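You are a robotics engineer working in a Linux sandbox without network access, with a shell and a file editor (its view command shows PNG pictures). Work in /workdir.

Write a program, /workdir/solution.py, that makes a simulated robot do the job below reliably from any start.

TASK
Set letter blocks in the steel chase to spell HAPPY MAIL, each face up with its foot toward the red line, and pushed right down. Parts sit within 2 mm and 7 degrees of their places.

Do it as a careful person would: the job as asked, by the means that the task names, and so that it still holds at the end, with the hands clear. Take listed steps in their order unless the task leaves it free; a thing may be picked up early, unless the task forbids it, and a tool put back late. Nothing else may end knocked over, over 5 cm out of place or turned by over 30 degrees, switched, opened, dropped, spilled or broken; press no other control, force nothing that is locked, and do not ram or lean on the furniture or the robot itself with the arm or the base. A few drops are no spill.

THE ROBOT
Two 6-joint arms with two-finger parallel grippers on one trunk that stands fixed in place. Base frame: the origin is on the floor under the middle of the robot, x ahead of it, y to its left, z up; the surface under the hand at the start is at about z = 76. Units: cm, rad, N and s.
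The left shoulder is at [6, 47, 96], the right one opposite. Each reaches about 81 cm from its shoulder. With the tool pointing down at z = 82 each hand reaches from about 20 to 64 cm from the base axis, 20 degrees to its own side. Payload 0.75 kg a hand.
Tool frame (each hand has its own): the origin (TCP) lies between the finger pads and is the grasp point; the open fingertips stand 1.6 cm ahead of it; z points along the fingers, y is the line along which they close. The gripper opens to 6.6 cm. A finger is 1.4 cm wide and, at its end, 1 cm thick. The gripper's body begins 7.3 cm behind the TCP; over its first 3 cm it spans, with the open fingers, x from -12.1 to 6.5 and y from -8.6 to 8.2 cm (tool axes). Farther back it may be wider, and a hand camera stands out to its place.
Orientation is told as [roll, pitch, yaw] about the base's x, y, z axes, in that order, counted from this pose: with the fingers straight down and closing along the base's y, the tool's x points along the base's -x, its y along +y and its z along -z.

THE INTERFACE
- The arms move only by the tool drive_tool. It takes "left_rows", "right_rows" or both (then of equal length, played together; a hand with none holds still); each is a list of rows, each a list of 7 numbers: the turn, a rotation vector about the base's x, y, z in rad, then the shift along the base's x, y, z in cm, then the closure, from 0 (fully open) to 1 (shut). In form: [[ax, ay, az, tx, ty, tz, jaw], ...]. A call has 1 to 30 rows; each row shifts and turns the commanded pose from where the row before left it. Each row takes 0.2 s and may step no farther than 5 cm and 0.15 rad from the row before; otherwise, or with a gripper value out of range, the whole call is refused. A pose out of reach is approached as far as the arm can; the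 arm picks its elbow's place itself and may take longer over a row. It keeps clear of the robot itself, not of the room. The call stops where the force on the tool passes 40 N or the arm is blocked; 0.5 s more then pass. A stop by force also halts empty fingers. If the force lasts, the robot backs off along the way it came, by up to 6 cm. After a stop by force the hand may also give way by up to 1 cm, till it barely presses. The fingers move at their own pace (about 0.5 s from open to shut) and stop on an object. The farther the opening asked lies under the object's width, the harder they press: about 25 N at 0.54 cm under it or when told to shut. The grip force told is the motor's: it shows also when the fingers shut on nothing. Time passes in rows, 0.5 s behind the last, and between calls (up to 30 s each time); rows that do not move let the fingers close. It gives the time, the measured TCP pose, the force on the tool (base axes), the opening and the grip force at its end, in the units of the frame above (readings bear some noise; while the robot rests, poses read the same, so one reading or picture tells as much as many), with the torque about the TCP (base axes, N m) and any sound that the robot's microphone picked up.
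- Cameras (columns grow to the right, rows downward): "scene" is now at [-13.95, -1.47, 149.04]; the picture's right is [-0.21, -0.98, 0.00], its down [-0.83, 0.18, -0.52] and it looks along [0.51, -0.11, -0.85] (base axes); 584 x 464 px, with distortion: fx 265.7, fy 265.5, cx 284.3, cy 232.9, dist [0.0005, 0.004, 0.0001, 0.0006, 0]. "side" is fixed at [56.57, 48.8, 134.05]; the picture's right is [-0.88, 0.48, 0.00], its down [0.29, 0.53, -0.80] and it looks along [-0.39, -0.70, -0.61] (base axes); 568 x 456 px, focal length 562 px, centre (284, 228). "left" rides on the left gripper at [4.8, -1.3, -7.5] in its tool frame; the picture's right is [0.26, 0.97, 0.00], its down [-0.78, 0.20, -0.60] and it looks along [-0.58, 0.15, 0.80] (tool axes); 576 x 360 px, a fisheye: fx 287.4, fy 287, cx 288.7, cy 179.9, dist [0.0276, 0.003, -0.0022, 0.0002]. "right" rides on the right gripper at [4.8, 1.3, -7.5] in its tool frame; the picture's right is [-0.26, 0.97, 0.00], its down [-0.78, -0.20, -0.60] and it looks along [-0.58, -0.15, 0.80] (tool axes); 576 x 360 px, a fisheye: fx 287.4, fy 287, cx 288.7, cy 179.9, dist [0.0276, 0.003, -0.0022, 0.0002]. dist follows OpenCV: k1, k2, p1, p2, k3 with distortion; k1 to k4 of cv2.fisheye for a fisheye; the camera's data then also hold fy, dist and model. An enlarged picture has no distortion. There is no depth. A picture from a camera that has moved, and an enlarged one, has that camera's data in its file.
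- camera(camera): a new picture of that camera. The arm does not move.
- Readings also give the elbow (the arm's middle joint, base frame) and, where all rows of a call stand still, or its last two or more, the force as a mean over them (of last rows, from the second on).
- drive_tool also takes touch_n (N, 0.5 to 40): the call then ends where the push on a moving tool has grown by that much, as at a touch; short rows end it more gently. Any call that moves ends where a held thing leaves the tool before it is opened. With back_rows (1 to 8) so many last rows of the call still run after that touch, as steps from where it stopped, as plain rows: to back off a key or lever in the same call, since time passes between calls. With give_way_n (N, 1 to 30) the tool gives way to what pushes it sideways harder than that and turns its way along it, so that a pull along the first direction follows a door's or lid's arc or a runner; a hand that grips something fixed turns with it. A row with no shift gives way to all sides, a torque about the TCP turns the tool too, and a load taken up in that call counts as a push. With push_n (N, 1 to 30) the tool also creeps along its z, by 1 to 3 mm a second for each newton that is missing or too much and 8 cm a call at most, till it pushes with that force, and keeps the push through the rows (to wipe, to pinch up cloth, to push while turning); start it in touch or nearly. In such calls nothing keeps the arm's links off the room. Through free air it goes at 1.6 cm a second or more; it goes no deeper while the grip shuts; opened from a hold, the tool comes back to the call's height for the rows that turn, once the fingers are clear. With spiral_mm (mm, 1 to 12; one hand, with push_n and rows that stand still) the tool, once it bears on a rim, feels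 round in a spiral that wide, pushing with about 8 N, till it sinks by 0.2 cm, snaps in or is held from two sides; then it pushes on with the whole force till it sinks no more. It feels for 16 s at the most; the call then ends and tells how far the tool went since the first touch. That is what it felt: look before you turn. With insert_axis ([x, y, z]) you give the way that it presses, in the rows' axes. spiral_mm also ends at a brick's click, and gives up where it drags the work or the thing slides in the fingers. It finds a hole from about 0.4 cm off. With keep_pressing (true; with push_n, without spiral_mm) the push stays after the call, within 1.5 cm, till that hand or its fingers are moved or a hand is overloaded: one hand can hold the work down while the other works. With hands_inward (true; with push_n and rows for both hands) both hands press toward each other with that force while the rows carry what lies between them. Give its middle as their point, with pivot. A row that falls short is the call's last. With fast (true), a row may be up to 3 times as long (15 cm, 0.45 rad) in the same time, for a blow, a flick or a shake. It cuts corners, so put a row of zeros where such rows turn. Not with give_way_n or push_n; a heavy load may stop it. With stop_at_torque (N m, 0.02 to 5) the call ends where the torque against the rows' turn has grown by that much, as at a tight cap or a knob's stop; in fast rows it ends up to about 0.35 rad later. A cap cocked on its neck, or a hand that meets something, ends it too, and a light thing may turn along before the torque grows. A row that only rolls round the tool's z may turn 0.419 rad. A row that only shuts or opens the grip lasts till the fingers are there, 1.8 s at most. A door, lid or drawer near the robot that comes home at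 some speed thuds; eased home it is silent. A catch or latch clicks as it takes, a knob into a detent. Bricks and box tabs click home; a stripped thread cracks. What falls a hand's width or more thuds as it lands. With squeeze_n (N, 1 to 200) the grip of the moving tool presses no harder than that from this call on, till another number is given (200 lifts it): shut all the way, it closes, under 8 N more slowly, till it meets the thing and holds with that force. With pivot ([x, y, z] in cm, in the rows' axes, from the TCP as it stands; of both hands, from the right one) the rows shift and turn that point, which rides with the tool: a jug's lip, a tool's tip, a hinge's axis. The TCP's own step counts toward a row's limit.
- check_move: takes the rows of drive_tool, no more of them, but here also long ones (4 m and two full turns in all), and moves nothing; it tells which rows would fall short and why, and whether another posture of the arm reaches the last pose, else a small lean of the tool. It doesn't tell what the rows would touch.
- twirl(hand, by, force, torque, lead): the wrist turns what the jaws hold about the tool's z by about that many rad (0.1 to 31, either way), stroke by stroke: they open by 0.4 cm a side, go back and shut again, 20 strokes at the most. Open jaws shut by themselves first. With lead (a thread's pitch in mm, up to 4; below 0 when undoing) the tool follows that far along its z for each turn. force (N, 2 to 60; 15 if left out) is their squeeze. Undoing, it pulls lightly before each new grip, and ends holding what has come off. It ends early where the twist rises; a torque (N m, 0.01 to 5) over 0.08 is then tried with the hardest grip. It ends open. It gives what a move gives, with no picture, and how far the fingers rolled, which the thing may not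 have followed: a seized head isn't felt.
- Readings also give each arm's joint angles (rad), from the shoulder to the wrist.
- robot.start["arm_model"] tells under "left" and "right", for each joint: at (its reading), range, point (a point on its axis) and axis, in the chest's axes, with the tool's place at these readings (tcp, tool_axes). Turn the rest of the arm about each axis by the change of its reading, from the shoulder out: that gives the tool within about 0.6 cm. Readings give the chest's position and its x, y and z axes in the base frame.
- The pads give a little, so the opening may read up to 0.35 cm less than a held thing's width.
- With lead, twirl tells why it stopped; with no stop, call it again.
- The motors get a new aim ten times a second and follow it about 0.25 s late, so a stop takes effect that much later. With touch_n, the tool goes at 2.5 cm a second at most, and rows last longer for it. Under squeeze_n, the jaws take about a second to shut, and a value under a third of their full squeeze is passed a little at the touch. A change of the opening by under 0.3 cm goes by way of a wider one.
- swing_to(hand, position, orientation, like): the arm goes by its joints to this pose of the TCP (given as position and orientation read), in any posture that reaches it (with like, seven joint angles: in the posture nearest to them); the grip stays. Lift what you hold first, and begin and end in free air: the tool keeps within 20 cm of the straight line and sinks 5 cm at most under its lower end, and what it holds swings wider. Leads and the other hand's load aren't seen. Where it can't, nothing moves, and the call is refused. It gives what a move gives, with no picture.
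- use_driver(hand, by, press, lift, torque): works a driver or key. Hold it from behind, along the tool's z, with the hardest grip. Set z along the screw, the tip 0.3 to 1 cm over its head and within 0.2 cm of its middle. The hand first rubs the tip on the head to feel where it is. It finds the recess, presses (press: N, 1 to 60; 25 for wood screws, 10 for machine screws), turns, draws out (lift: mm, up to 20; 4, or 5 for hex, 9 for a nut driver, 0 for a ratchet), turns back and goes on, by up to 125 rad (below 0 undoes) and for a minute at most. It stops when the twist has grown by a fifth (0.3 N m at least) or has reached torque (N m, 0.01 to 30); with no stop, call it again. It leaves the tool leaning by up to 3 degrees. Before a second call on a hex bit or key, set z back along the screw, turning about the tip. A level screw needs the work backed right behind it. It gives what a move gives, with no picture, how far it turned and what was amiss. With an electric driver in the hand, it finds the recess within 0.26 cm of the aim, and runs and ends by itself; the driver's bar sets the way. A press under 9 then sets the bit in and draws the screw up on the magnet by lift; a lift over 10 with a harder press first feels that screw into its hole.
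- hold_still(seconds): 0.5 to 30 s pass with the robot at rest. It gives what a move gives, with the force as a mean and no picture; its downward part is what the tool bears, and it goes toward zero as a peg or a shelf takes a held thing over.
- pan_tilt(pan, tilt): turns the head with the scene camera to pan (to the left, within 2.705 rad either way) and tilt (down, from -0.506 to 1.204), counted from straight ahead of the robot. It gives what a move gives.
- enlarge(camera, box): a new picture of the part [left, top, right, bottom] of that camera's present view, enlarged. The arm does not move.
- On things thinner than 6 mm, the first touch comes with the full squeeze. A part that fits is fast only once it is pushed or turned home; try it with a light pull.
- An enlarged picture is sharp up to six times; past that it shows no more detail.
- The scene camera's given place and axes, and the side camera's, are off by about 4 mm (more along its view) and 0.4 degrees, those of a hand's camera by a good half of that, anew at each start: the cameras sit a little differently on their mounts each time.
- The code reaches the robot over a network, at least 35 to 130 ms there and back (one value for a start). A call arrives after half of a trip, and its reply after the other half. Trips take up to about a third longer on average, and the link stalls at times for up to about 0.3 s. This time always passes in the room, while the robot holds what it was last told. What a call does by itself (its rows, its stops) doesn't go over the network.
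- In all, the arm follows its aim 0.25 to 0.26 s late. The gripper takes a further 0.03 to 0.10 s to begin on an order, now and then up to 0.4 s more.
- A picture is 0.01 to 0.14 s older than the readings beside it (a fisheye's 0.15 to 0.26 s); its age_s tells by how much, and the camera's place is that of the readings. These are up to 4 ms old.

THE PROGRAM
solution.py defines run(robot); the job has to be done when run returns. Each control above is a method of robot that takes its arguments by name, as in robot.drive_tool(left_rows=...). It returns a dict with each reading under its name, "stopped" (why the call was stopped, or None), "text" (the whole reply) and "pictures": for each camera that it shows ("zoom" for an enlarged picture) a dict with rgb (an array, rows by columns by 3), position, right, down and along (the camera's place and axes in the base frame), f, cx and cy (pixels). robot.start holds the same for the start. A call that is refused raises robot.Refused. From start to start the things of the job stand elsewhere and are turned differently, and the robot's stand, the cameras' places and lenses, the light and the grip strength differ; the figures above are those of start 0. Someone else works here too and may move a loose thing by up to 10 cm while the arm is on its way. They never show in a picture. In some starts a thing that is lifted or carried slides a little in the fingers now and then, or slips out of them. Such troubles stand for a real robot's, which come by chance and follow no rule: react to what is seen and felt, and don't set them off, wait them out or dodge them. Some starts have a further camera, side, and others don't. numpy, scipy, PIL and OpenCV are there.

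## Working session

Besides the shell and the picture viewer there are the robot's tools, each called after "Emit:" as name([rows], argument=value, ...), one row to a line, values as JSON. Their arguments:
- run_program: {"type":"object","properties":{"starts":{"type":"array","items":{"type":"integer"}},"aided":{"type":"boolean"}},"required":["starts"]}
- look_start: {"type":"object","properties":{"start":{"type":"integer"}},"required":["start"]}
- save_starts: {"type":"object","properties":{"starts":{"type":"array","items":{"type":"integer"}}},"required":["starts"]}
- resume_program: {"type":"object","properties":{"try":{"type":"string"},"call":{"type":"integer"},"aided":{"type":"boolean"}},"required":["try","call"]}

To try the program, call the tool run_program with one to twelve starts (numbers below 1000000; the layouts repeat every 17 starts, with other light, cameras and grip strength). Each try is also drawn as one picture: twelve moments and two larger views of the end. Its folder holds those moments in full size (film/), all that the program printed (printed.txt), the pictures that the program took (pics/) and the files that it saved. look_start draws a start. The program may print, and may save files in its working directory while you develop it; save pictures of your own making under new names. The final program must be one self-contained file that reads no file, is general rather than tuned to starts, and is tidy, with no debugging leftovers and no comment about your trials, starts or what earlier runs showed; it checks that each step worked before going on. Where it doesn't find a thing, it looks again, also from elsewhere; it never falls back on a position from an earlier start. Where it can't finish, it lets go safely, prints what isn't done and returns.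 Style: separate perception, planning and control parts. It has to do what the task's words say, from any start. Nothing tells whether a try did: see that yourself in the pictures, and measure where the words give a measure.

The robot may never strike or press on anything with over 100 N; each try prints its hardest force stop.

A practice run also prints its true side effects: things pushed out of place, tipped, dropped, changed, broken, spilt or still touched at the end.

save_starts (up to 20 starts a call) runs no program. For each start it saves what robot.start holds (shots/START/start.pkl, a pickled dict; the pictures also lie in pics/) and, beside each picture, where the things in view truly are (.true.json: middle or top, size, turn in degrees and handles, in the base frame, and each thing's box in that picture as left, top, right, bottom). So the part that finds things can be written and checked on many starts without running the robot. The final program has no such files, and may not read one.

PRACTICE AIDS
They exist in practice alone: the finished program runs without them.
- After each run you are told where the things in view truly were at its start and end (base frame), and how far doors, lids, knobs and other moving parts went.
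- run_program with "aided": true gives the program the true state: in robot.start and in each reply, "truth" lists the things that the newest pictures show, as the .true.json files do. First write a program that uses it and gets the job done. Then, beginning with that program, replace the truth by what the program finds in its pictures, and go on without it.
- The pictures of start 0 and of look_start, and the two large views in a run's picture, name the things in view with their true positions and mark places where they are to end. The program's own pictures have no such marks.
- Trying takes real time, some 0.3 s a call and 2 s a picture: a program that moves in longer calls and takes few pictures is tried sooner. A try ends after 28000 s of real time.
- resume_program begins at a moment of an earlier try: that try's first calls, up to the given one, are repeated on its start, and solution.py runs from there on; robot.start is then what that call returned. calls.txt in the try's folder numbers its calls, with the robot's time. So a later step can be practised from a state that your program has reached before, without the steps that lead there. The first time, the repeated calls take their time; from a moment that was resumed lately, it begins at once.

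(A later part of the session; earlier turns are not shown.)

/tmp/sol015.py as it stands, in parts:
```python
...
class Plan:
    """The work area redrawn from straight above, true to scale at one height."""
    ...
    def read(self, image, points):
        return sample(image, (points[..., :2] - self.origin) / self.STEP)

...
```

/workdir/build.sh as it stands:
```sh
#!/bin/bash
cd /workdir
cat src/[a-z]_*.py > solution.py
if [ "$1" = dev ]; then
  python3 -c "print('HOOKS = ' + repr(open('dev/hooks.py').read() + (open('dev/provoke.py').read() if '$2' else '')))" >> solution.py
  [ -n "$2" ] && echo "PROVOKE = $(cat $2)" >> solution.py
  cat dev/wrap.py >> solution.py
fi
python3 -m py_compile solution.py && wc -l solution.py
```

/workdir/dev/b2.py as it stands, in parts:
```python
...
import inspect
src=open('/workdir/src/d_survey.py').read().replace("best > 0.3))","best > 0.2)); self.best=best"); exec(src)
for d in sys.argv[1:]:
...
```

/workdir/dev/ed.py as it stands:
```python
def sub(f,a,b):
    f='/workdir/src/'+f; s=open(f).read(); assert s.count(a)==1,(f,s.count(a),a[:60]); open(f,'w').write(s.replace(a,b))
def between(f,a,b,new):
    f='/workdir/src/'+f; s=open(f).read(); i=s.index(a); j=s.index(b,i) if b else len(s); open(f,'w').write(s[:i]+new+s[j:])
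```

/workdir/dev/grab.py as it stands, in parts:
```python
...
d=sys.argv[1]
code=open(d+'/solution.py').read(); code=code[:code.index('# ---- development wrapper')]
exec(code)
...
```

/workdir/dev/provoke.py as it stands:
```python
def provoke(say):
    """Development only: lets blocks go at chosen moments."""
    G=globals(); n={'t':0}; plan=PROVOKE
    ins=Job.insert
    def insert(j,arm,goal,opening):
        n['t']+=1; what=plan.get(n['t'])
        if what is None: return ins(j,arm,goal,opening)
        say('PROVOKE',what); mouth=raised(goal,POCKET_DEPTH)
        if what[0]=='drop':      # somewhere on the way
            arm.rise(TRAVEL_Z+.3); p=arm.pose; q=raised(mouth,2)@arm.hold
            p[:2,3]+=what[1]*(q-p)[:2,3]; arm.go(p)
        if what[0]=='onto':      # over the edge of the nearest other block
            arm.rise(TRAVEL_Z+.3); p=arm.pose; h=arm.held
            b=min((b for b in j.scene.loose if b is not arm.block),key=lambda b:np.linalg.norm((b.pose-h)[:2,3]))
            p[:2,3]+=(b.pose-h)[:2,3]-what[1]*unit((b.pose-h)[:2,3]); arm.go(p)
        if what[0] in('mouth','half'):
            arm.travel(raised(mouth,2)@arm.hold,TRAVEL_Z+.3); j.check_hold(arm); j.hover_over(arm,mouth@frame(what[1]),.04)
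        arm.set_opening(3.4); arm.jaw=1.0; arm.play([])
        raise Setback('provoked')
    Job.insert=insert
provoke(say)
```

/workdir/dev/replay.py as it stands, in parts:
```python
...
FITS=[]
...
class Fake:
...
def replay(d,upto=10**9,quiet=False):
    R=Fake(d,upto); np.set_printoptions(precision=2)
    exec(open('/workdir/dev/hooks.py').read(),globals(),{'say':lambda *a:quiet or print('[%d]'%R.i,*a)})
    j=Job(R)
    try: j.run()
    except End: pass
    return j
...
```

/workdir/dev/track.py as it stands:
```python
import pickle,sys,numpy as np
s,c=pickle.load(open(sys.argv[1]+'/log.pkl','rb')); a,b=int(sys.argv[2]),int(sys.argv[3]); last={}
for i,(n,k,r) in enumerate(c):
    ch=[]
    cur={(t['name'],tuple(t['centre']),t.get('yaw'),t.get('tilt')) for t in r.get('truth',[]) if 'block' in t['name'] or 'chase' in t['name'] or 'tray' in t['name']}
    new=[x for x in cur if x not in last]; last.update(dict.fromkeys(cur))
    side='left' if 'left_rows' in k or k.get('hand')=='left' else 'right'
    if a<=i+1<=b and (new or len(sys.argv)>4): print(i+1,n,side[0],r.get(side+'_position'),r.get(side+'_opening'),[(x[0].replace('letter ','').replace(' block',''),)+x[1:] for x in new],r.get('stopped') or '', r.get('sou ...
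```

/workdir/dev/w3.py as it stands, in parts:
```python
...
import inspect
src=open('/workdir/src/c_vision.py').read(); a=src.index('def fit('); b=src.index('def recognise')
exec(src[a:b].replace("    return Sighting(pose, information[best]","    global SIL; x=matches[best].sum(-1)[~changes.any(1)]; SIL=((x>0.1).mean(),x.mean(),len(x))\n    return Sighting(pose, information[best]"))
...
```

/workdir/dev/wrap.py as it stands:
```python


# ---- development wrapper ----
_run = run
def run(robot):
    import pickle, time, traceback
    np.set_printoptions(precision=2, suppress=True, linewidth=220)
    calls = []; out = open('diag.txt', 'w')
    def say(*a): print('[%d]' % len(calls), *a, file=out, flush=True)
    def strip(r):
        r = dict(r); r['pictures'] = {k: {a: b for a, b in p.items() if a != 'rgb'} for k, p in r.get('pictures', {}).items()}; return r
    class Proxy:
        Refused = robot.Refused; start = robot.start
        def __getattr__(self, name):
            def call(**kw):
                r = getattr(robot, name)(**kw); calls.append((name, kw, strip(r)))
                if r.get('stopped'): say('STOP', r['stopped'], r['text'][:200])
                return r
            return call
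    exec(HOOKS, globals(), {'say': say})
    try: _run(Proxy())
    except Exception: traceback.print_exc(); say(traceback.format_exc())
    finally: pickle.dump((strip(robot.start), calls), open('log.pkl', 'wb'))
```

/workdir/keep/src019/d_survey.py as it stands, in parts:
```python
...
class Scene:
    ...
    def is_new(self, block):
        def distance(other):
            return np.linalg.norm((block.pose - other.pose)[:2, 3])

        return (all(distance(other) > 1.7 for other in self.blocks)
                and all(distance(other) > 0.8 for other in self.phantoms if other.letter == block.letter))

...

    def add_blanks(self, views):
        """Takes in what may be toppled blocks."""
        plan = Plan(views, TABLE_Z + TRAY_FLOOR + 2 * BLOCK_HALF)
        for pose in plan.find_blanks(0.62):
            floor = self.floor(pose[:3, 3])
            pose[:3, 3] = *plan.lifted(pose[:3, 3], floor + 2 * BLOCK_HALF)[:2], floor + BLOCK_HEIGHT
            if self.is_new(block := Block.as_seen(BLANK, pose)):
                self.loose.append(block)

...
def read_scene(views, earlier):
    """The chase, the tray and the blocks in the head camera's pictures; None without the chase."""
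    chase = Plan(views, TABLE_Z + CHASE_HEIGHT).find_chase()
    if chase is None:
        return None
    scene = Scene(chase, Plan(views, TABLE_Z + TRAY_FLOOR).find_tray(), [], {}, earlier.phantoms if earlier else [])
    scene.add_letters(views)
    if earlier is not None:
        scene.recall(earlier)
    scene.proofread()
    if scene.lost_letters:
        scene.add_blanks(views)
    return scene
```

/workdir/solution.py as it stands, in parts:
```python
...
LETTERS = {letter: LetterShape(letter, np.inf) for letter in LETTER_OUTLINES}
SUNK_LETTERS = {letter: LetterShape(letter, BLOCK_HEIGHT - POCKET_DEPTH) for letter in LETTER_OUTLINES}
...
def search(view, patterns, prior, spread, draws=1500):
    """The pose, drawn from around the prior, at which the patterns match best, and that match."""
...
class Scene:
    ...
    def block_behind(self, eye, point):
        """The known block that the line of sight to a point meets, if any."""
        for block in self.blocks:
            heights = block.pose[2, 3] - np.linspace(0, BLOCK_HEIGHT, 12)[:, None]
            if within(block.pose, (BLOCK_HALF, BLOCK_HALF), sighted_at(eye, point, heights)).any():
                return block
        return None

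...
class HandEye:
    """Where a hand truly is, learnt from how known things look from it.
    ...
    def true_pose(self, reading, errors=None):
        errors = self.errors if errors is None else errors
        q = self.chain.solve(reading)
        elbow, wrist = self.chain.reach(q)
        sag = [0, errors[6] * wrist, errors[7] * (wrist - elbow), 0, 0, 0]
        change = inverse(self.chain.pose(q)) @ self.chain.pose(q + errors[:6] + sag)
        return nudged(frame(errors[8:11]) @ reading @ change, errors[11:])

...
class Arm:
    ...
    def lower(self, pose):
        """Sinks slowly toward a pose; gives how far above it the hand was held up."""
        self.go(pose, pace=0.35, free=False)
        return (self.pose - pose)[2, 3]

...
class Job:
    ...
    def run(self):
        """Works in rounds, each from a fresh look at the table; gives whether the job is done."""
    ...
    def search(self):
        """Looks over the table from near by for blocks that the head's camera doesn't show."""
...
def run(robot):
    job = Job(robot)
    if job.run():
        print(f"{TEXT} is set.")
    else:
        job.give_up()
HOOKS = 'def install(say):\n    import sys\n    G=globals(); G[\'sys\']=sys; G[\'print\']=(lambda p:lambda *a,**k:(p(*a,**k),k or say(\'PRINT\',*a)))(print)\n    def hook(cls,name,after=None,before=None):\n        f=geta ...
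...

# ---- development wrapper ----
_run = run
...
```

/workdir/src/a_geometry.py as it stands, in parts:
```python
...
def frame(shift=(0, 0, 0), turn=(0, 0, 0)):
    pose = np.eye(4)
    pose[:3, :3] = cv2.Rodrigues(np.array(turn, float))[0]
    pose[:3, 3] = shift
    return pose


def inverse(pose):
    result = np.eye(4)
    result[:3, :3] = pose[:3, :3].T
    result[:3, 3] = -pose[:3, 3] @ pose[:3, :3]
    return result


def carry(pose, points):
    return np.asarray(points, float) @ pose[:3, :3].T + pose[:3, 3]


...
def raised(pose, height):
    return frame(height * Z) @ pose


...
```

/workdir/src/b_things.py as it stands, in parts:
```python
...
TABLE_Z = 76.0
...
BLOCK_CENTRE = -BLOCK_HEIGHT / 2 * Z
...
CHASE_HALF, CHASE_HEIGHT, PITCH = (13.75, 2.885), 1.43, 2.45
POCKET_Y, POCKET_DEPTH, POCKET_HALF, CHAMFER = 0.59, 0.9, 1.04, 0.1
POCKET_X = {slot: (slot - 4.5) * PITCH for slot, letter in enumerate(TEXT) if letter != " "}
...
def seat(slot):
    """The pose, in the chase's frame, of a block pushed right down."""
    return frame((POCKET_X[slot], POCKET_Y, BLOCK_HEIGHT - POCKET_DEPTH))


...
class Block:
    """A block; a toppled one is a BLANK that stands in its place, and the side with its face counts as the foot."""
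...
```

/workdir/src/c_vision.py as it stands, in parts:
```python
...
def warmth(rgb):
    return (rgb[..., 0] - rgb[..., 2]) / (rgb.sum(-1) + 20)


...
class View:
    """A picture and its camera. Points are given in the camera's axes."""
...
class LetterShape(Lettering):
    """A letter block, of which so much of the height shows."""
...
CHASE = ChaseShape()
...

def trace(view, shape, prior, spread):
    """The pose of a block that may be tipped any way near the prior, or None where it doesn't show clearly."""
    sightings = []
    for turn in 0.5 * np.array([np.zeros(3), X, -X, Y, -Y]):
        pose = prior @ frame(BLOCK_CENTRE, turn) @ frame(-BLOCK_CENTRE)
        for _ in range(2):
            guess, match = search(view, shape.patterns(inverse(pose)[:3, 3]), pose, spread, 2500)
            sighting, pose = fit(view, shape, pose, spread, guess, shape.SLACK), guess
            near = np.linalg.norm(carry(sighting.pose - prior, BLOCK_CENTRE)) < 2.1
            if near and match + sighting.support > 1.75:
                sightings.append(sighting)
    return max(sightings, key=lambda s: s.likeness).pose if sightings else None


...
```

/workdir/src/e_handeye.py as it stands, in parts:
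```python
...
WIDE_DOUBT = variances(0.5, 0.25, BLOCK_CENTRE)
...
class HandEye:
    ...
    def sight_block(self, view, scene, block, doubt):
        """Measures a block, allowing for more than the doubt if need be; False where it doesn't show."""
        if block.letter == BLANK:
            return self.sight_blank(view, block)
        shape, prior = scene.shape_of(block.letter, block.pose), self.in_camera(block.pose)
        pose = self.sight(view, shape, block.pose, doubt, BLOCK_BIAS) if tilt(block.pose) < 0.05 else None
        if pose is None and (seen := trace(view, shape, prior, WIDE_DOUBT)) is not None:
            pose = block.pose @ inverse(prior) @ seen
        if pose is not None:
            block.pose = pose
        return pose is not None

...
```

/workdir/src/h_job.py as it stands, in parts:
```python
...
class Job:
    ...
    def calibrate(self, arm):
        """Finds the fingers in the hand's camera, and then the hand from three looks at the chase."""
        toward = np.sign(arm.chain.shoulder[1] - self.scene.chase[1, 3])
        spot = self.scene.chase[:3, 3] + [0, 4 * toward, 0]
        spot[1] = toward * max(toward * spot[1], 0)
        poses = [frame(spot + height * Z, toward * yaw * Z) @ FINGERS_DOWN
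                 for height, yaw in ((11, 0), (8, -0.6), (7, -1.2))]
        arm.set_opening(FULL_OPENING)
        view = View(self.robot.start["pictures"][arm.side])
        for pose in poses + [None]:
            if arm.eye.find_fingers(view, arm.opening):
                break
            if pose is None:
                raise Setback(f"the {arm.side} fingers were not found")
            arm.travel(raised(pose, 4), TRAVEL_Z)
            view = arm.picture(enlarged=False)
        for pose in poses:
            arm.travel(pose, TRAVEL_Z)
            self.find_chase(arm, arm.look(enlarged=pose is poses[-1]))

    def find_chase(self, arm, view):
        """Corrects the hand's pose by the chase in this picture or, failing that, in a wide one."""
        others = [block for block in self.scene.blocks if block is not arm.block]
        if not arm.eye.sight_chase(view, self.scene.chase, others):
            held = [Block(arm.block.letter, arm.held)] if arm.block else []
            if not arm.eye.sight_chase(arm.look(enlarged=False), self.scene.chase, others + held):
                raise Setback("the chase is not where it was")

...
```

```bash
cd /workdir; cat > dev/h2.py <<'E'
exec(open('/workdir/dev/replay.py').read().split('def replay')[0])
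res={'empty':[],'full':[]}
for d in sys.argv[1:]:
    R=Fake(d); files=R.files; k=0; views=[]; ch=None
    for i,(n,kw,r) in enumerate(R.calls):
        for cam,p in r.get('pictures',{}).items():
            f=files[k]; k+=1
            if n=='enlarge' and kw['camera']=='scene': views.append(View(dict(p,rgb=np.array(Image.open(f).convert('RGB'))))); T=r.get('truth')
        if len(views)==3:
            P=Plan(views,TABLE_Z+CHASE_HEIGHT); views=[]
            if ch is None or T is None or kw['box']!=box: ch=P.find_chase(); box=kw['box']
            w=[np.median(P.read(warmth(P.rgb),carry(ch@seat(s),0.7*LetterShape.FACE))) for s in POCKET_X]
            print(d[5:],i,' '.join('%3d'%(100*x) for x in w))
E
timeout 560 python3 dev/h2.py runs/020_start19 runs/020_start39 runs/016_start13[467] runs/016_start14[14] runs/015_start11[0-9] | awk '{k=$1; c[k]++; if (c[k]<=7) print}'
```

```text
020_start19 6   4   4   4   4   4   4   4   4   3
020_start19 29   4   4   4   4   4   4   4   4   4
020_start19 109  20   4   4   4   4   4   4   4   4
020_start19 156  20  20   4   4   4   4   4   4   3
020_start19 290  20  20  21  22   4   4   4   4   4
020_start19 396  20  20  21  22   4  22  20   3  19
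020_start19 492  20  20  21  22   4  21  20   3  19
020_start39 6   2   2   2   2   2   2   2   2   2
020_start39 90  19   2   2   2   2   2   2   2   2
020_start39 169  19  19  20   2   2   2   2   2   2
020_start39 281  19  19  20  19   2   2   2   2   2
020_start39 293  19  19  20  19   3   2   2   2   2
020_start39 427  19  19  20  19  18  19   2  19   2
020_start39 470  19  19  20  19  18  19   2  20   2Traceback (most recent call last):
  File "/workdir/dev/h2.py", line 4, in <module>
    R=Fake(d); files=R.files; k=0; views=[]; ch=None
  File "<string>", line 7, in __init__
  File "<string>", line 9, in fill
    fp = builtins.open(filename, "rb")
FileNotFoundError: [Errno 2] No such file or directory: 'runs/016_start134/pics/000_scene.png'
```

```bash
cd /workdir; python3 - <<'E'
exec(open('dev/ed.py').read())
f='d_survey.py'
sub(f,'''    def add_blanks(self''','''    def add_jammed(self, views):
        """Supposes a lost block to stick aslant in a pocket where wood shows that no known block accounts for."""
        plan = Plan(views, self.chase[2, 3])
        wood = warmth(plan.rgb)
        steel = np.median(plan.read(wood, carry(self.chase, CHASE.strip)))
        for slot in self.empty_slots:
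            mouth = self.chase @ frame((POCKET_X[slot], POCKET_Y, 0))
            filled = np.median(plan.read(wood, carry(mouth, 0.7 * LetterShape.FACE))) > steel + 0.08
            if filled and self.block_behind(plan.eye, mouth[:3, 3]) is None:
                guesses = [Block(letter, raised(self.chase @ seat(slot), 0.3), False) for letter in self.lost_letters]
                self.loose += [block for block in guesses if self.is_new(block)][:1]

    def add_blanks(self''')
sub(f,'''    if scene.lost_letters:
        scene.add_blanks(views)''','''    scene.add_jammed(views)
    if scene.lost_letters:
        scene.add_blanks(views)''')
f='c_vision.py'
sub(f,'def trace(view, shape, prior, spread):','def trace(view, shape, prior, spread, quarters):')
sub(f,'''    """The pose of a block that may be tipped any way near the prior, or None where it doesn't show clearly."""''',
'''    """The pose of a block near the prior, tipped any way and turned by one of the quarters; None if not clear."""''')
sub(f,'''    for turn in 0.5 * np.array([np.zeros(3), X, -X, Y, -Y]):
        pose = prior @ frame(BLOCK_CENTRE, turn) @ frame(-BLOCK_CENTRE)
''','''    for tip, quarter in itertools.product([np.zeros(3), X, -X, Y, -Y], quarters):
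        pose = prior @ frame(BLOCK_CENTRE, 0.5 * tip) @ frame(-BLOCK_CENTRE, quarter * np.pi / 2 * Z)
''')
sub('e_handeye.py','''        if pose is None and (seen := trace(view, shape, prior, WIDE_DOUBT)) is not None:
            pose = block.pose @ inverse(prior) @ seen
''','''        if pose is None:
            seen = trace(view, shape, prior, WIDE_DOUBT, range(1 if block.foot_known else 4))
            pose = None if seen is None else block.pose @ inverse(prior) @ seen
''')
E
./build.sh dev; awk 'length>120{print FILENAME":"FNR": "$0}' src/*.py; grep -n "SURVEY" runs/020_start19/diag.txt | sed -n 6,7p;  grep -n "SURVEY" runs/020_start39/diag.txt | sed -n 6,7p; sed -n 388,398p runs/020_start19/calls.txt | tr '\n' ';'; sed -n 418,430p runs/020_start39/calls.txt | tr '\n' ';'
```

```text
1826 solution.py
561:[397] SURVEY chase [34.46 -3.18 77.43] placed {0: 'H', 1: 'A', 2: 'P', 3: 'P', 6: 'M', 7: 'A'} loose LOTESYR???
682:[493] SURVEY chase [34.46 -3.18 77.43] placed {0: 'H', 1: 'A', 2: 'P', 3: 'P', 6: 'M', 7: 'A'} loose OLEYSTR?
608:[428] SURVEY chase [34.3   1.7  77.43] placed {0: 'H', 1: 'A', 2: 'P', 3: 'P', 4: 'Y', 6: 'M'} loose OLTESRI
657:[471] SURVEY chase [34.3   1.7  77.43] placed {0: 'H', 1: 'A', 2: 'P', 3: 'P', 4: 'Y', 6: 'M'} loose OLTSERI
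388 678.5 s drive_tool;389 679.7 s drive_tool;390 681.8 s drive_tool;391 684.6 s drive_tool;392 686.3 s swing_to;393 687.4 s pan_tilt;394 687.5 s camera;395 687.6 s enlarge;396 687.7 s enlarge;397 687.8 s enlarge;398 701.5 s drive_tool;418 710.9 s drive_tool;419 712.1 s drive_tool;420 713.3 s drive_tool;421 714.4 s drive_tool;422 717.2 s drive_tool;423 719.0 s swing_to;424 720.1 s pan_tilt;425 720.1 s camera;426 720.2 s enlarge;427 720.3 s enlarge;428 720.4 s enlarge;429 734.5 s drive_tool;430 735.6 s drive_tool;
```

```bash
cd /workdir; ./build.sh dev dev/pv2.txt; df -h /workdir | tail -1; du -sh runs
```

```text
1827 solution.py
/dev/vda        252G  2.8G   79G   4% /
1.2G	runs
```

Emit:
run_program(starts=[19,39], aided=true)

```text
start 19: the program ran to its end; ended at 957 s after 559 calls; force stops 0; side effects: none; picture: runs/021_start19/film.png
truly, at the start (base frame, cm): letter h block middle [49.3, -4.0, 77.6], turned -95.0 degrees; letter a block middle [43.9, -14.9, 77.6], turned 174.0 degrees; letter p block middle [43.3, 0.2, 77.6], turned 12.0 degrees; letter p block middle [49.3, -14.9, 77.6], turned 99.0 degrees; letter y block middle [43.9, -4.0, 77.6], turned -101.0 degrees; letter m block middle [32.0, -23.7, 77.2], turned -22.0 degrees; letter a block middle [48.1, 13.7, 77.6], turned 38.0 degrees; letter i block middle [51.2, 7.0, 77.6], turned -113.0 degrees; letter l block middle [41.8, 14.7, 77.6], turned -9.0 degrees; steel chase middle [34.2, -4.0, 76.7], turned -90.0 degrees; letter e block middle [43.9, -9.2, 77.6], turned -78.0 degrees; letter r block middle [49.3, -9.6, 77.6], turned -100.0 degrees; type tray middle [46.6, -4.0, 76.5], turned -90.0 degrees; letter t block middle [49.3, -20.1, 77.6], turned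 -81.0 degrees; letter s block middle [49.3, 1.3, 77.6], turned -101.0 degrees; letter o block middle [43.9, 6.8, 77.6], turned -95.0 degrees
truly, at the end (base frame, cm): letter h block middle [34.8, 7.1, 77.7], turned -90.0 degrees; letter a block middle [34.8, -10.1, 77.7], turned -90.0 degrees; letter p block middle [34.8, -0.3, 77.7], turned -90.0 degrees; letter p block middle [34.8, 2.1, 77.7], turned -90.0 degrees; letter y block middle [34.8, -2.7, 77.7], turned -90.0 degrees; letter m block middle [34.8, -7.6, 77.7], turned -90.0 degrees; letter a block middle [34.8, 4.6, 77.7], turned -90.0 degrees; letter i block middle [34.8, -12.5, 77.7], turned -90.0 degrees; letter l block middle [34.8, -15.0, 77.7], turned -90.0 degrees; letter t block middle [49.3, -20.1, 77.6], turned -81.0 degrees; black card strip middle [62.3, -32.5, 76.0]; patterned paper strip middle [64.9, -40.2, 76.1]
Looking again: provoked
Looking again: provoked
Looking again: provoked
Looking again: provoked
HAPPY MAIL is set.

start 39: the program ran to its end; ended at 4133 s after 1460 calls; force stops 0; side effects: none; picture: runs/021_start39/film.png
truly, at the start (base frame, cm): letter h block middle [48.1, 3.6, 77.6], turned -10.0 degrees; letter a block middle [43.7, -6.9, 77.6], turned 175.0 degrees; letter p block middle [43.4, 9.6, 77.6], turned -2.0 degrees; letter p block middle [49.1, -6.8, 77.6], turned 100.0 degrees; letter y block middle [43.5, 4.0, 77.6], turned -100.0 degrees; letter m block middle [42.4, -13.6, 77.6], turned 54.0 degrees; letter a block middle [47.5, 22.5, 77.6], turned -117.0 degrees; letter i block middle [48.6, 14.9, 77.6], turned -89.0 degrees; letter l block middle [43.1, 20.1, 77.6], turned -81.0 degrees; steel chase middle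 [34.2, 1.0, 76.7], turned -90.0 degrees; letter e block middle [43.6, -1.2, 77.6], turned -77.0 degrees; letter r block middle [49.0, -1.4, 77.6], turned -99.0 degrees; type tray middle [46.2, 4.0, 76.5], turned -89.0 degrees; letter t block middle [49.2, -12.0, 77.6], turned -79.0 degrees; letter s block middle [48.8, 9.4, 77.6], turned -99.0 degrees; letter o block middle [43.2, 14.8, 77.6], turned -94.0 degrees
truly, at the end (base frame, cm): letter h block middle [34.8, 12.0, 77.7], turned -89.0 degrees; letter a block middle [34.8, 9.5, 77.7], turned -90.0 degrees; letter p block middle [34.8, 7.1, 77.7], turned -90.0 degrees; letter p block middle [34.8, 4.6, 77.7], turned -90.0 degrees; letter y block middle [34.8, 2.2, 77.7], turned -90.0 degrees; letter m block middle [34.8, -2.6, 77.7], turned -90.0 degrees; letter a block middle [45.4, 19.4, 77.4], turned -87.0 degrees; letter i block middle [34.8, -7.6, 77.7], turned -90.0 degrees; letter l block middle [34.8, -10.0, 77.7], turned -90.0 degrees; letter o block middle [43.3, 14.8, 77.6], turned -94.0 degrees; patterned paper strip middle [64.9, -35.2, 76.1]; black card strip middle [62.3, -27.5, 76.0]
Looking again: provoked
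Looking again: provoked
Looking again: a toppled block is not where it was
Looking again: provoked
Looking again: provoked
Looking again: I did not go into its pocket
Looking again: the fingers did not get down beside L
Looking again: not found: A
Looking again: a toppled block is not where it was
Looking again: a toppled block is not where it was
Looking again: not found: A
Looking again: not found: A
Looking again: not found: A
Looking again: not found: A
Looking again: a toppled block is not where it was
Looking again: not found: A
Not set: A in place 8
Not checked: H in place 1, A in place 2, P in place 3, P in place 4, Y in place 5, M in place 7, I in place 9, L in place 10
```

```bash
cd /workdir; f=runs/021_start39/diag.txt; n=$(grep -n "toppled block is not where" $f | head -1 | cut -d: -f1); sed -n "$((n-22)),$((n+1))p" $f | cut -c1-170; echo; n=$(grep -n "did not go into" $f | head -1 | cut -d: -f1); sed -n "$((n-150)),$((n+1))p" $f | grep "HELD\|TRANSFER\|CONTACT" | cut -c1-170 | head -24
```

```text
[228]     go r [43.13 -6.57 79.15] off mm [-1.71  1.45  2.32] deg [ 0.34 -0.09  0.01] CONTACT
[229]     go r [43.13 -6.57 78.85] off mm [0.29 2.65 5.6 ] deg [ 0.61 -0.19  0.14] CONTACT
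[230]     go r [43.16 -6.3  79.41] off mm [0.3  0.4  0.09] deg [ 0.07 -0.07  0.05] CONTACT
[231]   opening 3.0 2.98
[232]     go r [43.15 -6.21 81.86] off mm [-0.29  1.45  1.53] deg [ 0.62 -0.01 -0.02] 
[232] EXAMINE [47.68 -6.32 78.73]
[234]     go r [47.85 -7.93 83.4 ] off mm [0.31 0.43 0.05] deg [-0.02 -0.28 -0.08] 
[235]   opening 6.6 6.59
[236]   BLANKS [(array([43.92, -1.92]), 12), (array([48.88, -2.08]), 0), (array([42.24,  1.2 ]), 36)]
[236]    fit L match 0.56 sup 0.00 d [-6.7  -0.04 -0.32 -0.06  2.1  -2.12] sd [2.61 2.3  2.78 3.65 3.65 3.48]
[236]   FACE None at [47.8  -7.48 77.4 ] [ 0.1  -0.99  0.  ]
[237]     go r [52.07 -5.86 83.28] off mm [-0.2  -0.07 -1.5 ] deg [ 0.29 -0.08 -0.03] 
[238]   opening 6.6 6.59
[239]   BLANKS []
[239]    fit I match 0.94 sup 0.92 d [ 1.21 -1.48  5.29 -0.72  3.82  6.05] sd [2.97 2.36 2.66 3.66 3.65 3.47]
[239]   block moved [ 0.94 -1.08  3.09 -0.73  3.4   5.94]
[239]   FACE I at [48.84 -6.2  77.4 ] [0.99 0.1  0.  ]
[239] TRANSFER ? right Grip(quarter=1, lean=np.float64(0.12217304763960307), depth=1.05, opening=3.0) None 0.3 [47.68 -6.32 78.73]
[240]     go r [47.18 -6.37 83.23] off mm [-0.86 -0.81 -0.64] deg [ 0.21 -0.12  0.09] 
[241]     go r [47.18 -6.37 82.51] off mm [0.37 0.98 3.49] deg [ 0.64 -0.47  0.08] 
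[242]   opening 3.0 2.99
[243]   BLANKS []
[243] PRINT Looking again: a toppled block is not where it was
[246] survey...

[530]   HELD I foot mm [ 3.61 -1.48  8.14] tilt 1.8 depth 1.38
[534]     go r [34.85 -6.72 79.48] off mm [ 0.72 -0.02  5.59] deg [ 0.13 -0.3   0.12] CONTACT
[535]   HELD I foot mm [ 1.03 -0.03 -0.12] tilt 0.3 depth 1.35
[537]   HELD I foot mm [-0.01  1.8  13.34] tilt 2.3 depth 1.47
[539]   HELD I foot mm [-0.73 -0.45  6.11] tilt 1.1 depth 1.52
[547]     go r [34.87 -6.57 79.35] off mm [1.7  3.38 8.55] deg [ 0.69 -0.33  0.02] CONTACT
[548]   HELD I foot mm [-3.3   1.09  2.86] tilt 1.2 depth 1.50
[550]   HELD I foot mm [-4.03  1.97 12.71] tilt 1.3 depth 1.48
[553]   HELD I foot mm [ 3.35 -2.43  5.68] tilt 2.6 depth 1.53
[558]     go r [34.8  -6.64 79.35] off mm [1.4  1.95 8.01] deg [ 0.5  -0.31  0.06] CONTACT
[559]   HELD I foot mm [ 0.85 -0.49  4.15] tilt 2.9 depth 1.67
[561]   HELD I foot mm [-4.48  0.24 10.96] tilt 2.6 depth 1.64
[565]   HELD I foot mm [-1.16 -0.72  5.27] tilt 1.8 depth 1.56
[569]     go r [34.83 -6.57 79.31] off mm [0.43 0.66 8.7 ] deg [ 0.33 -0.23 -0.15] CONTACT
[570]   HELD I foot mm [ 0.32 -0.67  3.53] tilt 0.2 depth 1.59
[572]   HELD I foot mm [-1.24  0.61 13.52] tilt 0.8 depth 1.58
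[575]   HELD I foot mm [-0.26 -0.97  7.56] tilt 0.5 depth 1.54
[579]     go r [34.88 -6.55 79.33] off mm [1.28 1.03 8.43] deg [ 0.17 -0.24 -0.19] CONTACT
[580]   HELD I foot mm [-0.53  0.64  3.15] tilt 0.5 depth 1.55
[582]   HELD I foot mm [-2.55  0.5  13.43] tilt 0.3 depth 1.52
[584]   HELD I foot mm [ 0.75 -2.18  7.1 ] tilt 0.3 depth 1.57
[588]     go r [34.83 -6.58 79.3 ] off mm [1.38 1.42 9.01] deg [ 0.57 -0.41 -0.05] CONTACT
[589]   HELD I foot mm [-0.83  0.27  3.29] tilt 0.5 depth 1.55
[591]   HELD I foot mm [-3.15  1.17 11.38] tilt 2.8 depth 1.43
```

```bash
cd /workdir; f=runs/021_start39/diag.txt; n=$(grep -n "TRANSFER I" $f | head -1 | cut -d: -f1); grep -n "TRANSFER\|SURVEY" $f | sed -n 14,30p | cut -c1-150; sed -n "$n,$((n+42))p" $f | grep -v "Chase\|  go \|hold change" | cut -c1-150; python3 dev/track.py runs/021_start39 515 560 | cut -c1-150 | head -30
```

```text
480:[360] TRANSFER Y left Grip(quarter=2, lean=np.float64(0.12217304763960307), depth=1.05, opening=3.0) 4 0.3 [43.6   4.76 78.73]
501:[383] SURVEY chase [34.3   1.62 77.43] placed {0: 'H', 1: 'A', 2: 'P', 3: 'P'} loose LMYTOSERI
502:[383] TRANSFER Y left Grip(quarter=3, lean=np.float64(0.12217304763960307), depth=1.05, opening=3.0) None 4.1 [48.52  8.04 78.73]
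534:[405] TRANSFER Y left Grip(quarter=2, lean=np.float64(0.0), depth=1.05, opening=3.0) 4 0.0 [32.45  2.84 79.76]
577:[431] TRANSFER M right Grip(quarter=0, lean=np.float64(0.0), depth=1.05, opening=3.0) 6 0.0 [ 42.48 -13.    78.73]
628:[468] TRANSFER I left Grip(quarter=2, lean=np.float64(0.24434609527920614), depth=1.05, opening=3.0) 8 1.2 [48.79 15.74 78.73]
647:[488] SURVEY chase [34.3   1.62 77.43] placed {0: 'H', 1: 'A', 2: 'P', 3: 'P', 4: 'Y', 6: 'M'} loose LTOSERI
648:[488] TRANSFER I right Grip(quarter=0, lean=np.float64(0.0), depth=1.05, opening=3.0) None 0.0 [35.28 -5.91 79.76]
674:[508] TRANSFER I right Grip(quarter=2, lean=np.float64(0.0), depth=1.05, opening=3.0) 8 0.0 [43.5  -6.91 78.73]
875:[619] SURVEY chase [34.3   1.7  77.43] placed {0: 'H', 1: 'A', 2: 'P', 3: 'P', 4: 'Y', 6: 'M'} loose OTLSERI
876:[619] TRANSFER I right Grip(quarter=0, lean=np.float64(0.0), depth=1.05, opening=3.0) 8 0.0 [43.64 -6.4  78.73]
925:[649] TRANSFER L left Grip(quarter=0, lean=np.float64(0.0), depth=1.05, opening=3.0) None 3.5 [42.92 20.84 78.73]
937:[666] SURVEY chase [34.3   1.7  77.43] placed {0: 'H', 1: 'A', 2: 'P', 3: 'P', 4: 'Y', 6: 'M', 8: 'I'} loose OLTESR
938:[666] TRANSFER L left Grip(quarter=1, lean=np.float64(0.0), depth=1.05, opening=3.0) None 3.5 [42.96 20.84 78.73]
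968:[685] TRANSFER L right Grip(quarter=2, lean=np.float64(0.0), depth=1.05, opening=3.0) 9 0.0 [32.45  0.47 79.76]
1107:[796] SURVEY chase [34.3   1.7  77.43] placed {0: 'H', 1: 'A', 2: 'P', 3: 'P', 4: 'Y', 6: 'M', 8: 'I', 9: 'L'} loose OTESR
1164:[852] TRANSFER ? right Grip(quarter=1, lean=np.float64(0.0), depth=1.05, opening=3.6) None 0.6 [35.26 -4.98 79.76]
[468] TRANSFER I left Grip(quarter=2, lean=np.float64(0.24434609527920614), depth=1.05, opening=3.0) 8 1.2 [48.79 15.74 78.73]
[471]   opening 3.0 2.96
[472]    fit I match 0.99 sup 1.00 d [ 0.48 -0.8  -0.07  0.04 -0.14 -0.03] sd [2.02 2.04 1.22 1.21 1.21 2.33]
[472]   block moved [ 0.28 -0.44 -0.    0.    0.   -0.02]
[474]   settled [ 0.15  0.53 -1.55]
[475]   settled [-0.57 -0.13 -0.12]
[476]   opening 0 1.86
[476] PROVOKE ('drop', 0.95)
[479]   opening 3.4 3.38
[480] PRINT Looking again: provoked
[481]   opening 3.0 2.99
[483] survey...
[488]   BLANKS []
[488] SURVEY chase [34.3   1.62 77.43] placed {0: 'H', 1: 'A', 2: 'P', 3: 'P', 4: 'Y', 6: 'M'} loose LTOSERI
[488] TRANSFER I right Grip(quarter=0, lean=np.float64(0.0), depth=1.05, opening=3.0) None 0.0 [35.28 -5.91 79.76]
[490]   opening 3.0 2.99
[491]    fit I match 0.99 sup 1.00 d [ 0.29 -0.02  0.01  0.01  0.27 -0.63] sd [2.21 2.2  1.28 1.22 1.21 2.33]
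[491]   block moved [ 0.14 -0.01  0.    0.    0.   -0.61]
[492]   settled [-0.32  0.02 -0.83]
[493]   settled [-0.69 -0.32  0.97]
[494]   opening 0 1.85
[494] ASIDE I
[496]    fit I match 0.98 sup 1.00 d [ 0.01  0.18  0.23 -0.15  0.2  -0.12] sd [2.09 0.62 2.   1.43 5.73 1.43]
[500]   settled [ 0.19  0.72 -1.37]
[503]   opening 3.0 2.99
[507]   opening 6.6 6.61
517 drive_tool r [43.38, -7.47, 83.22] 1.89 [('i', (43.5, -7.4, 81.7), 90.0, 0)]  
518 drive_tool r [36.25, -7.03, 83.13] 1.89 [('i', (36.2, -7.4, 81.6), -124.0, 1)]  
519 drive_tool r [34.68, -7.06, 83.21] 1.89 [('i', (34.7, -7.5, 81.7), -90.0, 1)]  
520 drive_tool r [34.81, -7.19, 82.05] 1.89 [('i', (34.9, -7.6, 80.6), -90.0, 1)]  
522 drive_tool r [34.87, -6.87, 80.96] 1.89 [('i', (34.9, -7.3, 79.5), -90.0, 1)]  
523 drive_tool r [34.69, -7.12, 80.75] 1.89 [('i', (34.8, -7.6, 79.2), -90.0, 0)]  
525 drive_tool r [34.82, -6.97, 80.08] 1.89 [('i', (34.9, -7.4, 78.6), -90.0, 0)]  
527 drive_tool r [34.78, -6.87, 81.37] 1.89 [('i', (34.9, -7.3, 79.9), -90.0, 0)]  
529 drive_tool r [34.6, -7.3, 80.71] 1.89 [('i', (34.6, -7.7, 79.2), -90.0, 0)]  
531 drive_tool r [34.7, -7.29, 80.57] 1.89 [('i', (34.7, -7.6, 79.1), -90.0, 2)]  
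532 drive_tool r [34.67, -7.1, 80.69] 1.89 [('i', (34.7, -7.5, 79.2), -90.0, 2)]  
533 drive_tool r [34.69, -7.11, 80.55] 1.89 [('i', (34.8, -7.5, 79.0), -90.0, 2)]  
534 drive_tool r [34.76, -7.15, 79.92] 1.89 [('i', (34.8, -7.5, 78.4), -90.0, 2)]  
536 drive_tool r [34.93, -6.86, 81.14] 1.89 [('i', (35.0, -7.2, 79.6), -90.0, 2)]  
538 drive_tool r [34.74, -6.88, 80.38] 1.89 [('i', (34.8, -7.2, 78.8), -90.0, 4)]  
539 enlarge r None None [('i', (34.8, -7.2, 78.9), -90.0, 4)]  
540 drive_tool r [34.72, -6.79, 80.29] 1.89 [('i', (34.8, -7.1, 78.7), -91.0, 4)]  
542 drive_tool r [34.6, -6.98, 80.15] 1.89 [('i', (34.7, -7.3, 78.6), -91.0, 4)]  
543 drive_tool r [34.83, -6.73, 80.11] 1.89 [('i', (34.9, -7.0, 78.6), -91.0, 5)]  
544 drive_tool r [34.82, -6.83, 80.11] 1.89 [('i', (34.9, -7.1, 78.6), -91.0, 5)]  
545 drive_tool r [34.76, -6.93, 80.1] 1.89 [('i', (34.8, -7.2, 78.6), -91.0, 5)]  
546 drive_tool r [34.65, -6.94, 80.11] 1.89 [('i', (34.7, -7.3, 78.6), -91.0, 5)]  
547 drive_tool r [34.84, -6.65, 80.08] 1.89 [('i', (34.9, -6.9, 78.6), -90.0, 5), ('m', (34.8, -2.6, 77.7), -90.0, 0)]  
549 drive_tool r [34.89, -6.57, 81.1] 1.89 [('i', (35.0, -6.9, 79.6), -90.0, 5)]  
551 drive_tool r [34.46, -7.21, 80.44] 1.89 [('i', (34.5, -7.5, 78.9), -90.0, 4)]  
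552 drive_tool r [34.53, -7.16, 80.32] 1.89 [('i', (34.6, -7.5, 78.8), -90.0, 4)]  
554 drive_tool r [34.7, -6.97, 80.24] 1.89 [('i', (34.8, -7.2, 78.7), -90.0, 7)]  
556 drive_tool r [34.68, -7.01, 80.2] 1.89 [('i', (34.7, -7.2, 78.7), -90.0, 7)]  
558 drive_tool r [34.78, -6.88, 80.03] 1.89 [('i', (34.8, -7.1, 78.5), -90.0, 8)]  
560 drive_tool r [34.77, -6.54, 80.79] 1.89 [('i', (34.8, -6.8, 79.3), -90.0, 8)]  
```

```bash
cd /workdir; python3 dev/pics.py runs/021_start39 3 0.7 530 535 539 548 559 570; cat dev/pics.py
```

```text
# python3 dev/pics.py run cols scale call... -> sheet of the pictures taken in those calls
exec(open('/workdir/dev/replay.py').read().split('def replay')[0])
R=Fake(sys.argv[1]); ims=[]
for i,(n,k,r) in enumerate(R.calls):
    fs=[R.files.pop(0) for _ in r['pictures']]
    if fs and any(str(i+1)==a or ('-' in a and int(a.split('-')[0])<=i+1<=int(a.split('-')[1])) for a in sys.argv[4:]):
        im=(255*(np.array(Image.open(fs[0]).convert('RGB'))/255)**.7).astype(np.uint8); cv2.putText(im,str(i+1),(5,25),0,.8,(255,0,0),2); ims.append(im)
sheet(ims,int(sys.argv[2]),sc=float(sys.argv[3]))
```

View /workdir/pics/a.png

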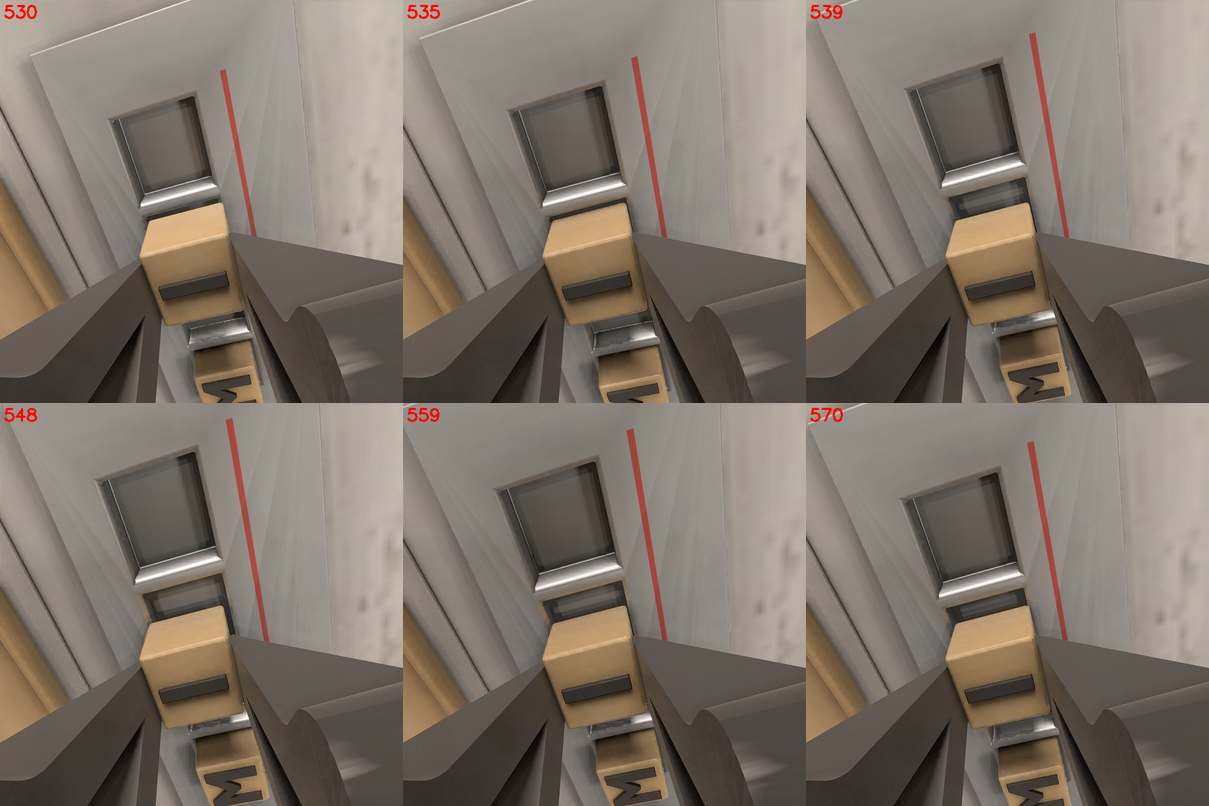

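```bash
cd /workdir; f=runs/021_start39/diag.txt; awk -F'[][]' '$2>=519 && $2<=561' $f | grep "fit\|HELD" | cut -c1-150 | head -42
```

```text
[521]    fit I match 0.97 sup 1.00 d [ 0.05 -0.2   0.68  0.11  0.45 -0.33] sd [2.09 0.62 2.   1.43 5.73 1.43]
[521]    fit Chase match 0.90 sup 0.89 d [ 0.08 -0.13 -1.35 -0.23 -0.81 -0.28] sd [1.37 1.45 1.48 1.49 0.6  0.39]
[521]   HELD I foot mm [-0.22  1.03 19.78] tilt 1.1 depth 1.16
[524]    fit I match 0.97 sup 1.00 d [-0.03 -0.01 -0.06  0.14 -0.    0.02] sd [2.09 0.62 2.   1.43 5.73 1.43]
[524]    fit Chase match 0.84 sup 0.83 d [-0.37  0.17 -0.25  0.16 -0.49 -0.04] sd [0.47 0.57 1.02 1.48 0.56 0.22]
[524]   HELD I foot mm [-0.2  -0.3   6.41] tilt 0.5 depth 1.15
[526]    fit I match 0.97 sup 1.00 d [-0.01 -0.02 -0.02 -0.04 -0.01  0.07] sd [2.09 0.62 2.   1.43 5.73 1.43]
[526]    fit Chase match 0.80 sup 0.88 d [0.2  0.08 0.37 0.24 0.11 0.03] sd [0.35 0.45 0.94 1.48 0.54 0.19]
[526]   HELD I foot mm [-1.81  0.98 -0.47] tilt 0.5 depth 1.15
[528]    fit I match 0.97 sup 1.00 d [-0.11  0.06 -0.21 -0.13 -0.19  0.04] sd [2.09 0.62 2.   1.43 5.73 1.43]
[528]    fit Chase match 0.86 sup 0.86 d [-0.29  0.11 -0.51  0.12 -0.41 -0.01] sd [0.45 0.53 0.94 1.48 0.53 0.2 ]
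[528]   HELD I foot mm [-2.62  0.56 12.19] tilt 0.4 depth 1.13
[530]    fit I match 0.97 sup 1.00 d [ 1.31 -0.1   2.54  0.34 -2.06 -0.28] sd [2.09 0.62 2.   1.43 5.73 1.43]
[530]    fit Chase match 0.89 sup 0.82 d [ 0.2   0.13 -0.51 -0.22 -0.39 -0.04] sd [0.38 0.48 0.95 1.48 0.52 0.19]
[530]   HELD I foot mm [ 3.61 -1.48  8.14] tilt 1.8 depth 1.38
[535]    fit I match 0.97 sup 1.00 d [-0.19 -0.04 -0.32 -0.08  0.02  0.05] sd [2.09 0.62 2.   1.43 5.73 1.43]
[535]    fit Chase match 0.81 sup 0.86 d [ 0.    0.21  0.1  -0.34  0.11 -0.04] sd [0.44 0.53 0.96 1.47 0.52 0.2 ]
[535]   HELD I foot mm [ 1.03 -0.03 -0.12] tilt 0.3 depth 1.35
[537]    fit I match 0.97 sup 1.00 d [ 0.71 -0.05  1.29  0.05 -2.53 -0.  ] sd [2.09 0.62 2.   1.43 5.73 1.43]
[537]    fit Chase match 0.86 sup 0.89 d [-0.21 -0.29 -0.47 -0.06 -0.38  0.05] sd [0.44 0.53 0.94 1.47 0.52 0.2 ]
[537]   HELD I foot mm [-0.01  1.8  13.34] tilt 2.3 depth 1.47
[539]    fit I match 0.97 sup 1.00 d [ 0.33 -0.04  0.53 -1.03  0.36  0.57] sd [2.09 0.62 2.   1.43 5.73 1.43]
[539]    fit Chase match 0.84 sup 0.90 d [ 0.1  -0.17 -0.44  0.08 -0.31 -0.05] sd [0.45 0.53 0.95 1.47 0.52 0.2 ]
[539]   HELD I foot mm [-0.73 -0.45  6.11] tilt 1.1 depth 1.52
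[548]    fit I match 0.97 sup 1.00 d [-0.19  0.04 -0.28  0.83 -0.3  -0.37] sd [2.09 0.62 2.   1.43 5.73 1.43]
[548]    fit Chase match 0.81 sup 0.91 d [ 0.1   0.6  -0.59  0.15 -0.27 -0.09] sd [0.35 0.44 0.89 1.47 0.52 0.19]
[548]   HELD I foot mm [-3.3   1.09  2.86] tilt 1.2 depth 1.50
[550]    fit I match 0.97 sup 1.00 d [-0.12  0.03 -0.19 -0.03 -0.17 -0.07] sd [2.09 0.62 2.   1.43 5.73 1.43]
[550]    fit Chase match 0.87 sup 0.92 d [-0.15 -0.44 -0.03  0.14 -0.18  0.07] sd [0.4  0.48 0.9  1.47 0.52 0.19]
[550]   HELD I foot mm [-4.03  1.97 12.71] tilt 1.3 depth 1.48
[553]    fit I match 0.97 sup 1.00 d [ 0.4  -0.03  0.67  0.22 -2.49 -0.  ] sd [2.09 0.62 2.   1.43 5.73 1.43]
[553]    fit Chase match 0.90 sup 0.94 d [ 0.05  0.35 -0.23 -0.18 -0.24 -0.09] sd [0.46 0.55 0.96 1.47 0.52 0.21]
[553]   HELD I foot mm [ 3.35 -2.43  5.68] tilt 2.6 depth 1.53
[559]    fit I match 0.97 sup 0.95 d [ 0.25 -0.09  1.59 -1.06 -3.28  0.54] sd [2.09 0.62 2.   1.43 5.73 1.43]
[559]    fit Chase match 0.83 sup 0.97 d [-0.13  0.26 -0.28 -0.17 -0.18 -0.03] sd [0.44 0.52 0.94 1.47 0.52 0.2 ]
[559]   HELD I foot mm [ 0.85 -0.49  4.15] tilt 2.9 depth 1.67
[561]    fit I match 0.97 sup 0.93 d [ 0.4   0.08 -0.63  0.91  5.27 -0.63] sd [2.09 0.62 2.   1.43 5.73 1.43]
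[561]    fit Chase match 0.86 sup 0.91 d [ 0.17 -0.61  0.46  0.02  0.17  0.2 ] sd [0.38 0.46 0.88 1.47 0.52 0.19]
[561]   HELD I foot mm [-4.48  0.24 10.96] tilt 2.6 depth 1.64
```

```bash
cd /workdir; cat > dev/grab2.py <<'E'
# replays a run with its own sources and saves the hold fits
import sys,pickle,os,copy
d=sys.argv[1]
code=open(d+'/solution.py').read(); code=code[:code.index('# ---- development wrapper')]
exec(code)
import glob,json
from PIL import Image
exec(open('/workdir/dev/replay.py').read().split('\n',1)[1].split('def replay')[0])
R=Fake(d,int(sys.argv[2])); OUT=[]
exec(HOOKS,globals(),{'say':lambda *a:0}); del FITS
mh=HandEye.measure_hold
def m2(e,v,shape,hold):
    x=dict(v.__dict__); x['rgb']=v.rgb.astype(np.uint8); x['clear']=v.clear.astype(np.uint8)
    r=mh(e,v,shape,hold); L=[k for k in LETTERS if LETTERS[k] is shape or SUNK_LETTERS[k] is shape][0]
    T=[t for t in R.calls[R.i-1][2].get('truth',[]) if t['name'][7]==L.lower() and 'block' in t['name']]
    OUT.append(dict(call=R.i,view=x,letter=L,sunk=shape is SUNK_LETTERS[L],hold=hold,result=r,mount=e.mount,tool=e.true_pose(e.reading),truth=T)); return r
HandEye.measure_hold=m2
try: Job(R).run()
except End: pass
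pickle.dump(OUT,open('/tmp/hold_%s.pkl'%os.path.basename(d),'wb')); print(d,len(OUT),R.i,len(R.calls))
E
(python3 dev/grab2.py runs/021_start39 650 > /tmp/g1.txt 2>&1 &); (python3 dev/grab2.py runs/021_start19 650 > /tmp/g2.txt 2>&1 &)
python3 - <<'E'
import re,glob,collections
S=collections.defaultdict(list)
for f in sorted(glob.glob('runs/01[5-9]*/diag.txt')+glob.glob('runs/02*/diag.txt')):
    for part in re.split(r'TRANSFER ',open(f).read())[1:]:
        h=part.split('\n')[0]; m=re.search(r'\) (\d) ',h)
        if not m or 'PROVOKE' in part or 'is in the' in part: continue
        D=[float(x) for x in re.findall(r'HELD.*depth (\S+)',part)]
        if len(D)>=4: S[h[0]].append((len(D),round(max(D)-min(D),2),f[5:-9]))
for k,v in S.items(): print(k,len(v),sorted(collections.Counter((n-1)//3 for n,*_ in v).items()),sorted(v,key=lambda x:-x[1])[:4])
E
```

```text
H 33 [(1, 23), (2, 6), (3, 4)] [(4, 0.12, '015_start113'), (7, 0.11, '020_start5'), (11, 0.1, '016_start144'), (10, 0.09, '019_start5')]
A 60 [(1, 48), (2, 9), (3, 2), (4, 1)] [(10, 0.35, '018_start0'), (4, 0.12, '015_start120'), (4, 0.09, '015_start120'), (4, 0.08, '019_start19')]
P 63 [(1, 47), (2, 10), (3, 3), (4, 3)] [(10, 0.17, '015_start120'), (14, 0.17, '020_start19'), (13, 0.09, '015_start125'), (4, 0.07, '015_start118')]
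Y 31 [(1, 24), (2, 7)] [(4, 0.1, '015_start118'), (7, 0.1, '016_start136'), (7, 0.09, '015_start114'), (4, 0.09, '015_start116')]
M 32 [(1, 25), (2, 6), (3, 1)] [(4, 0.25, '019_start0'), (10, 0.09, '015_start114'), (4, 0.08, '015_start118'), (7, 0.07, '015_start117')]
I 30 [(1, 17), (2, 7), (3, 3), (5, 1), (6, 1), (8, 1)] [(25, 0.54, '021_start39'), (19, 0.28, '016_start152'), (17, 0.15, '016_start136'), (4, 0.13, '021_start39')]
L 29 [(1, 23), (2, 5), (5, 1)] [(4, 0.1, '015_start112'), (4, 0.08, '015_start107'), (7, 0.07, '016_start137'), (7, 0.05, '015_start118')]
```

```bash
cd /workdir; for i in $(seq 57); do [ -f /tmp/hold_021_start39.pkl -a -f /tmp/hold_021_start19.pkl ] && break; sleep 10; done; tail -n1 /tmp/g1.txt /tmp/g2.txt; ls runs/016_start152/pics | head -3;  ls runs/016_start152/pics | wc -l; ls runs/015_start113/pics | wc -l
```

```text
==> /tmp/g1.txt <==
runs/021_start39 63 650 1460

==> /tmp/g2.txt <==
runs/021_start19 51 559 559
0
0ls: cannot access 'runs/016_start152/pics': No such file or directory
ls: cannot access 'runs/016_start152/pics': No such file or directory
ls: cannot access 'runs/015_start113/pics': No such file or directory
```

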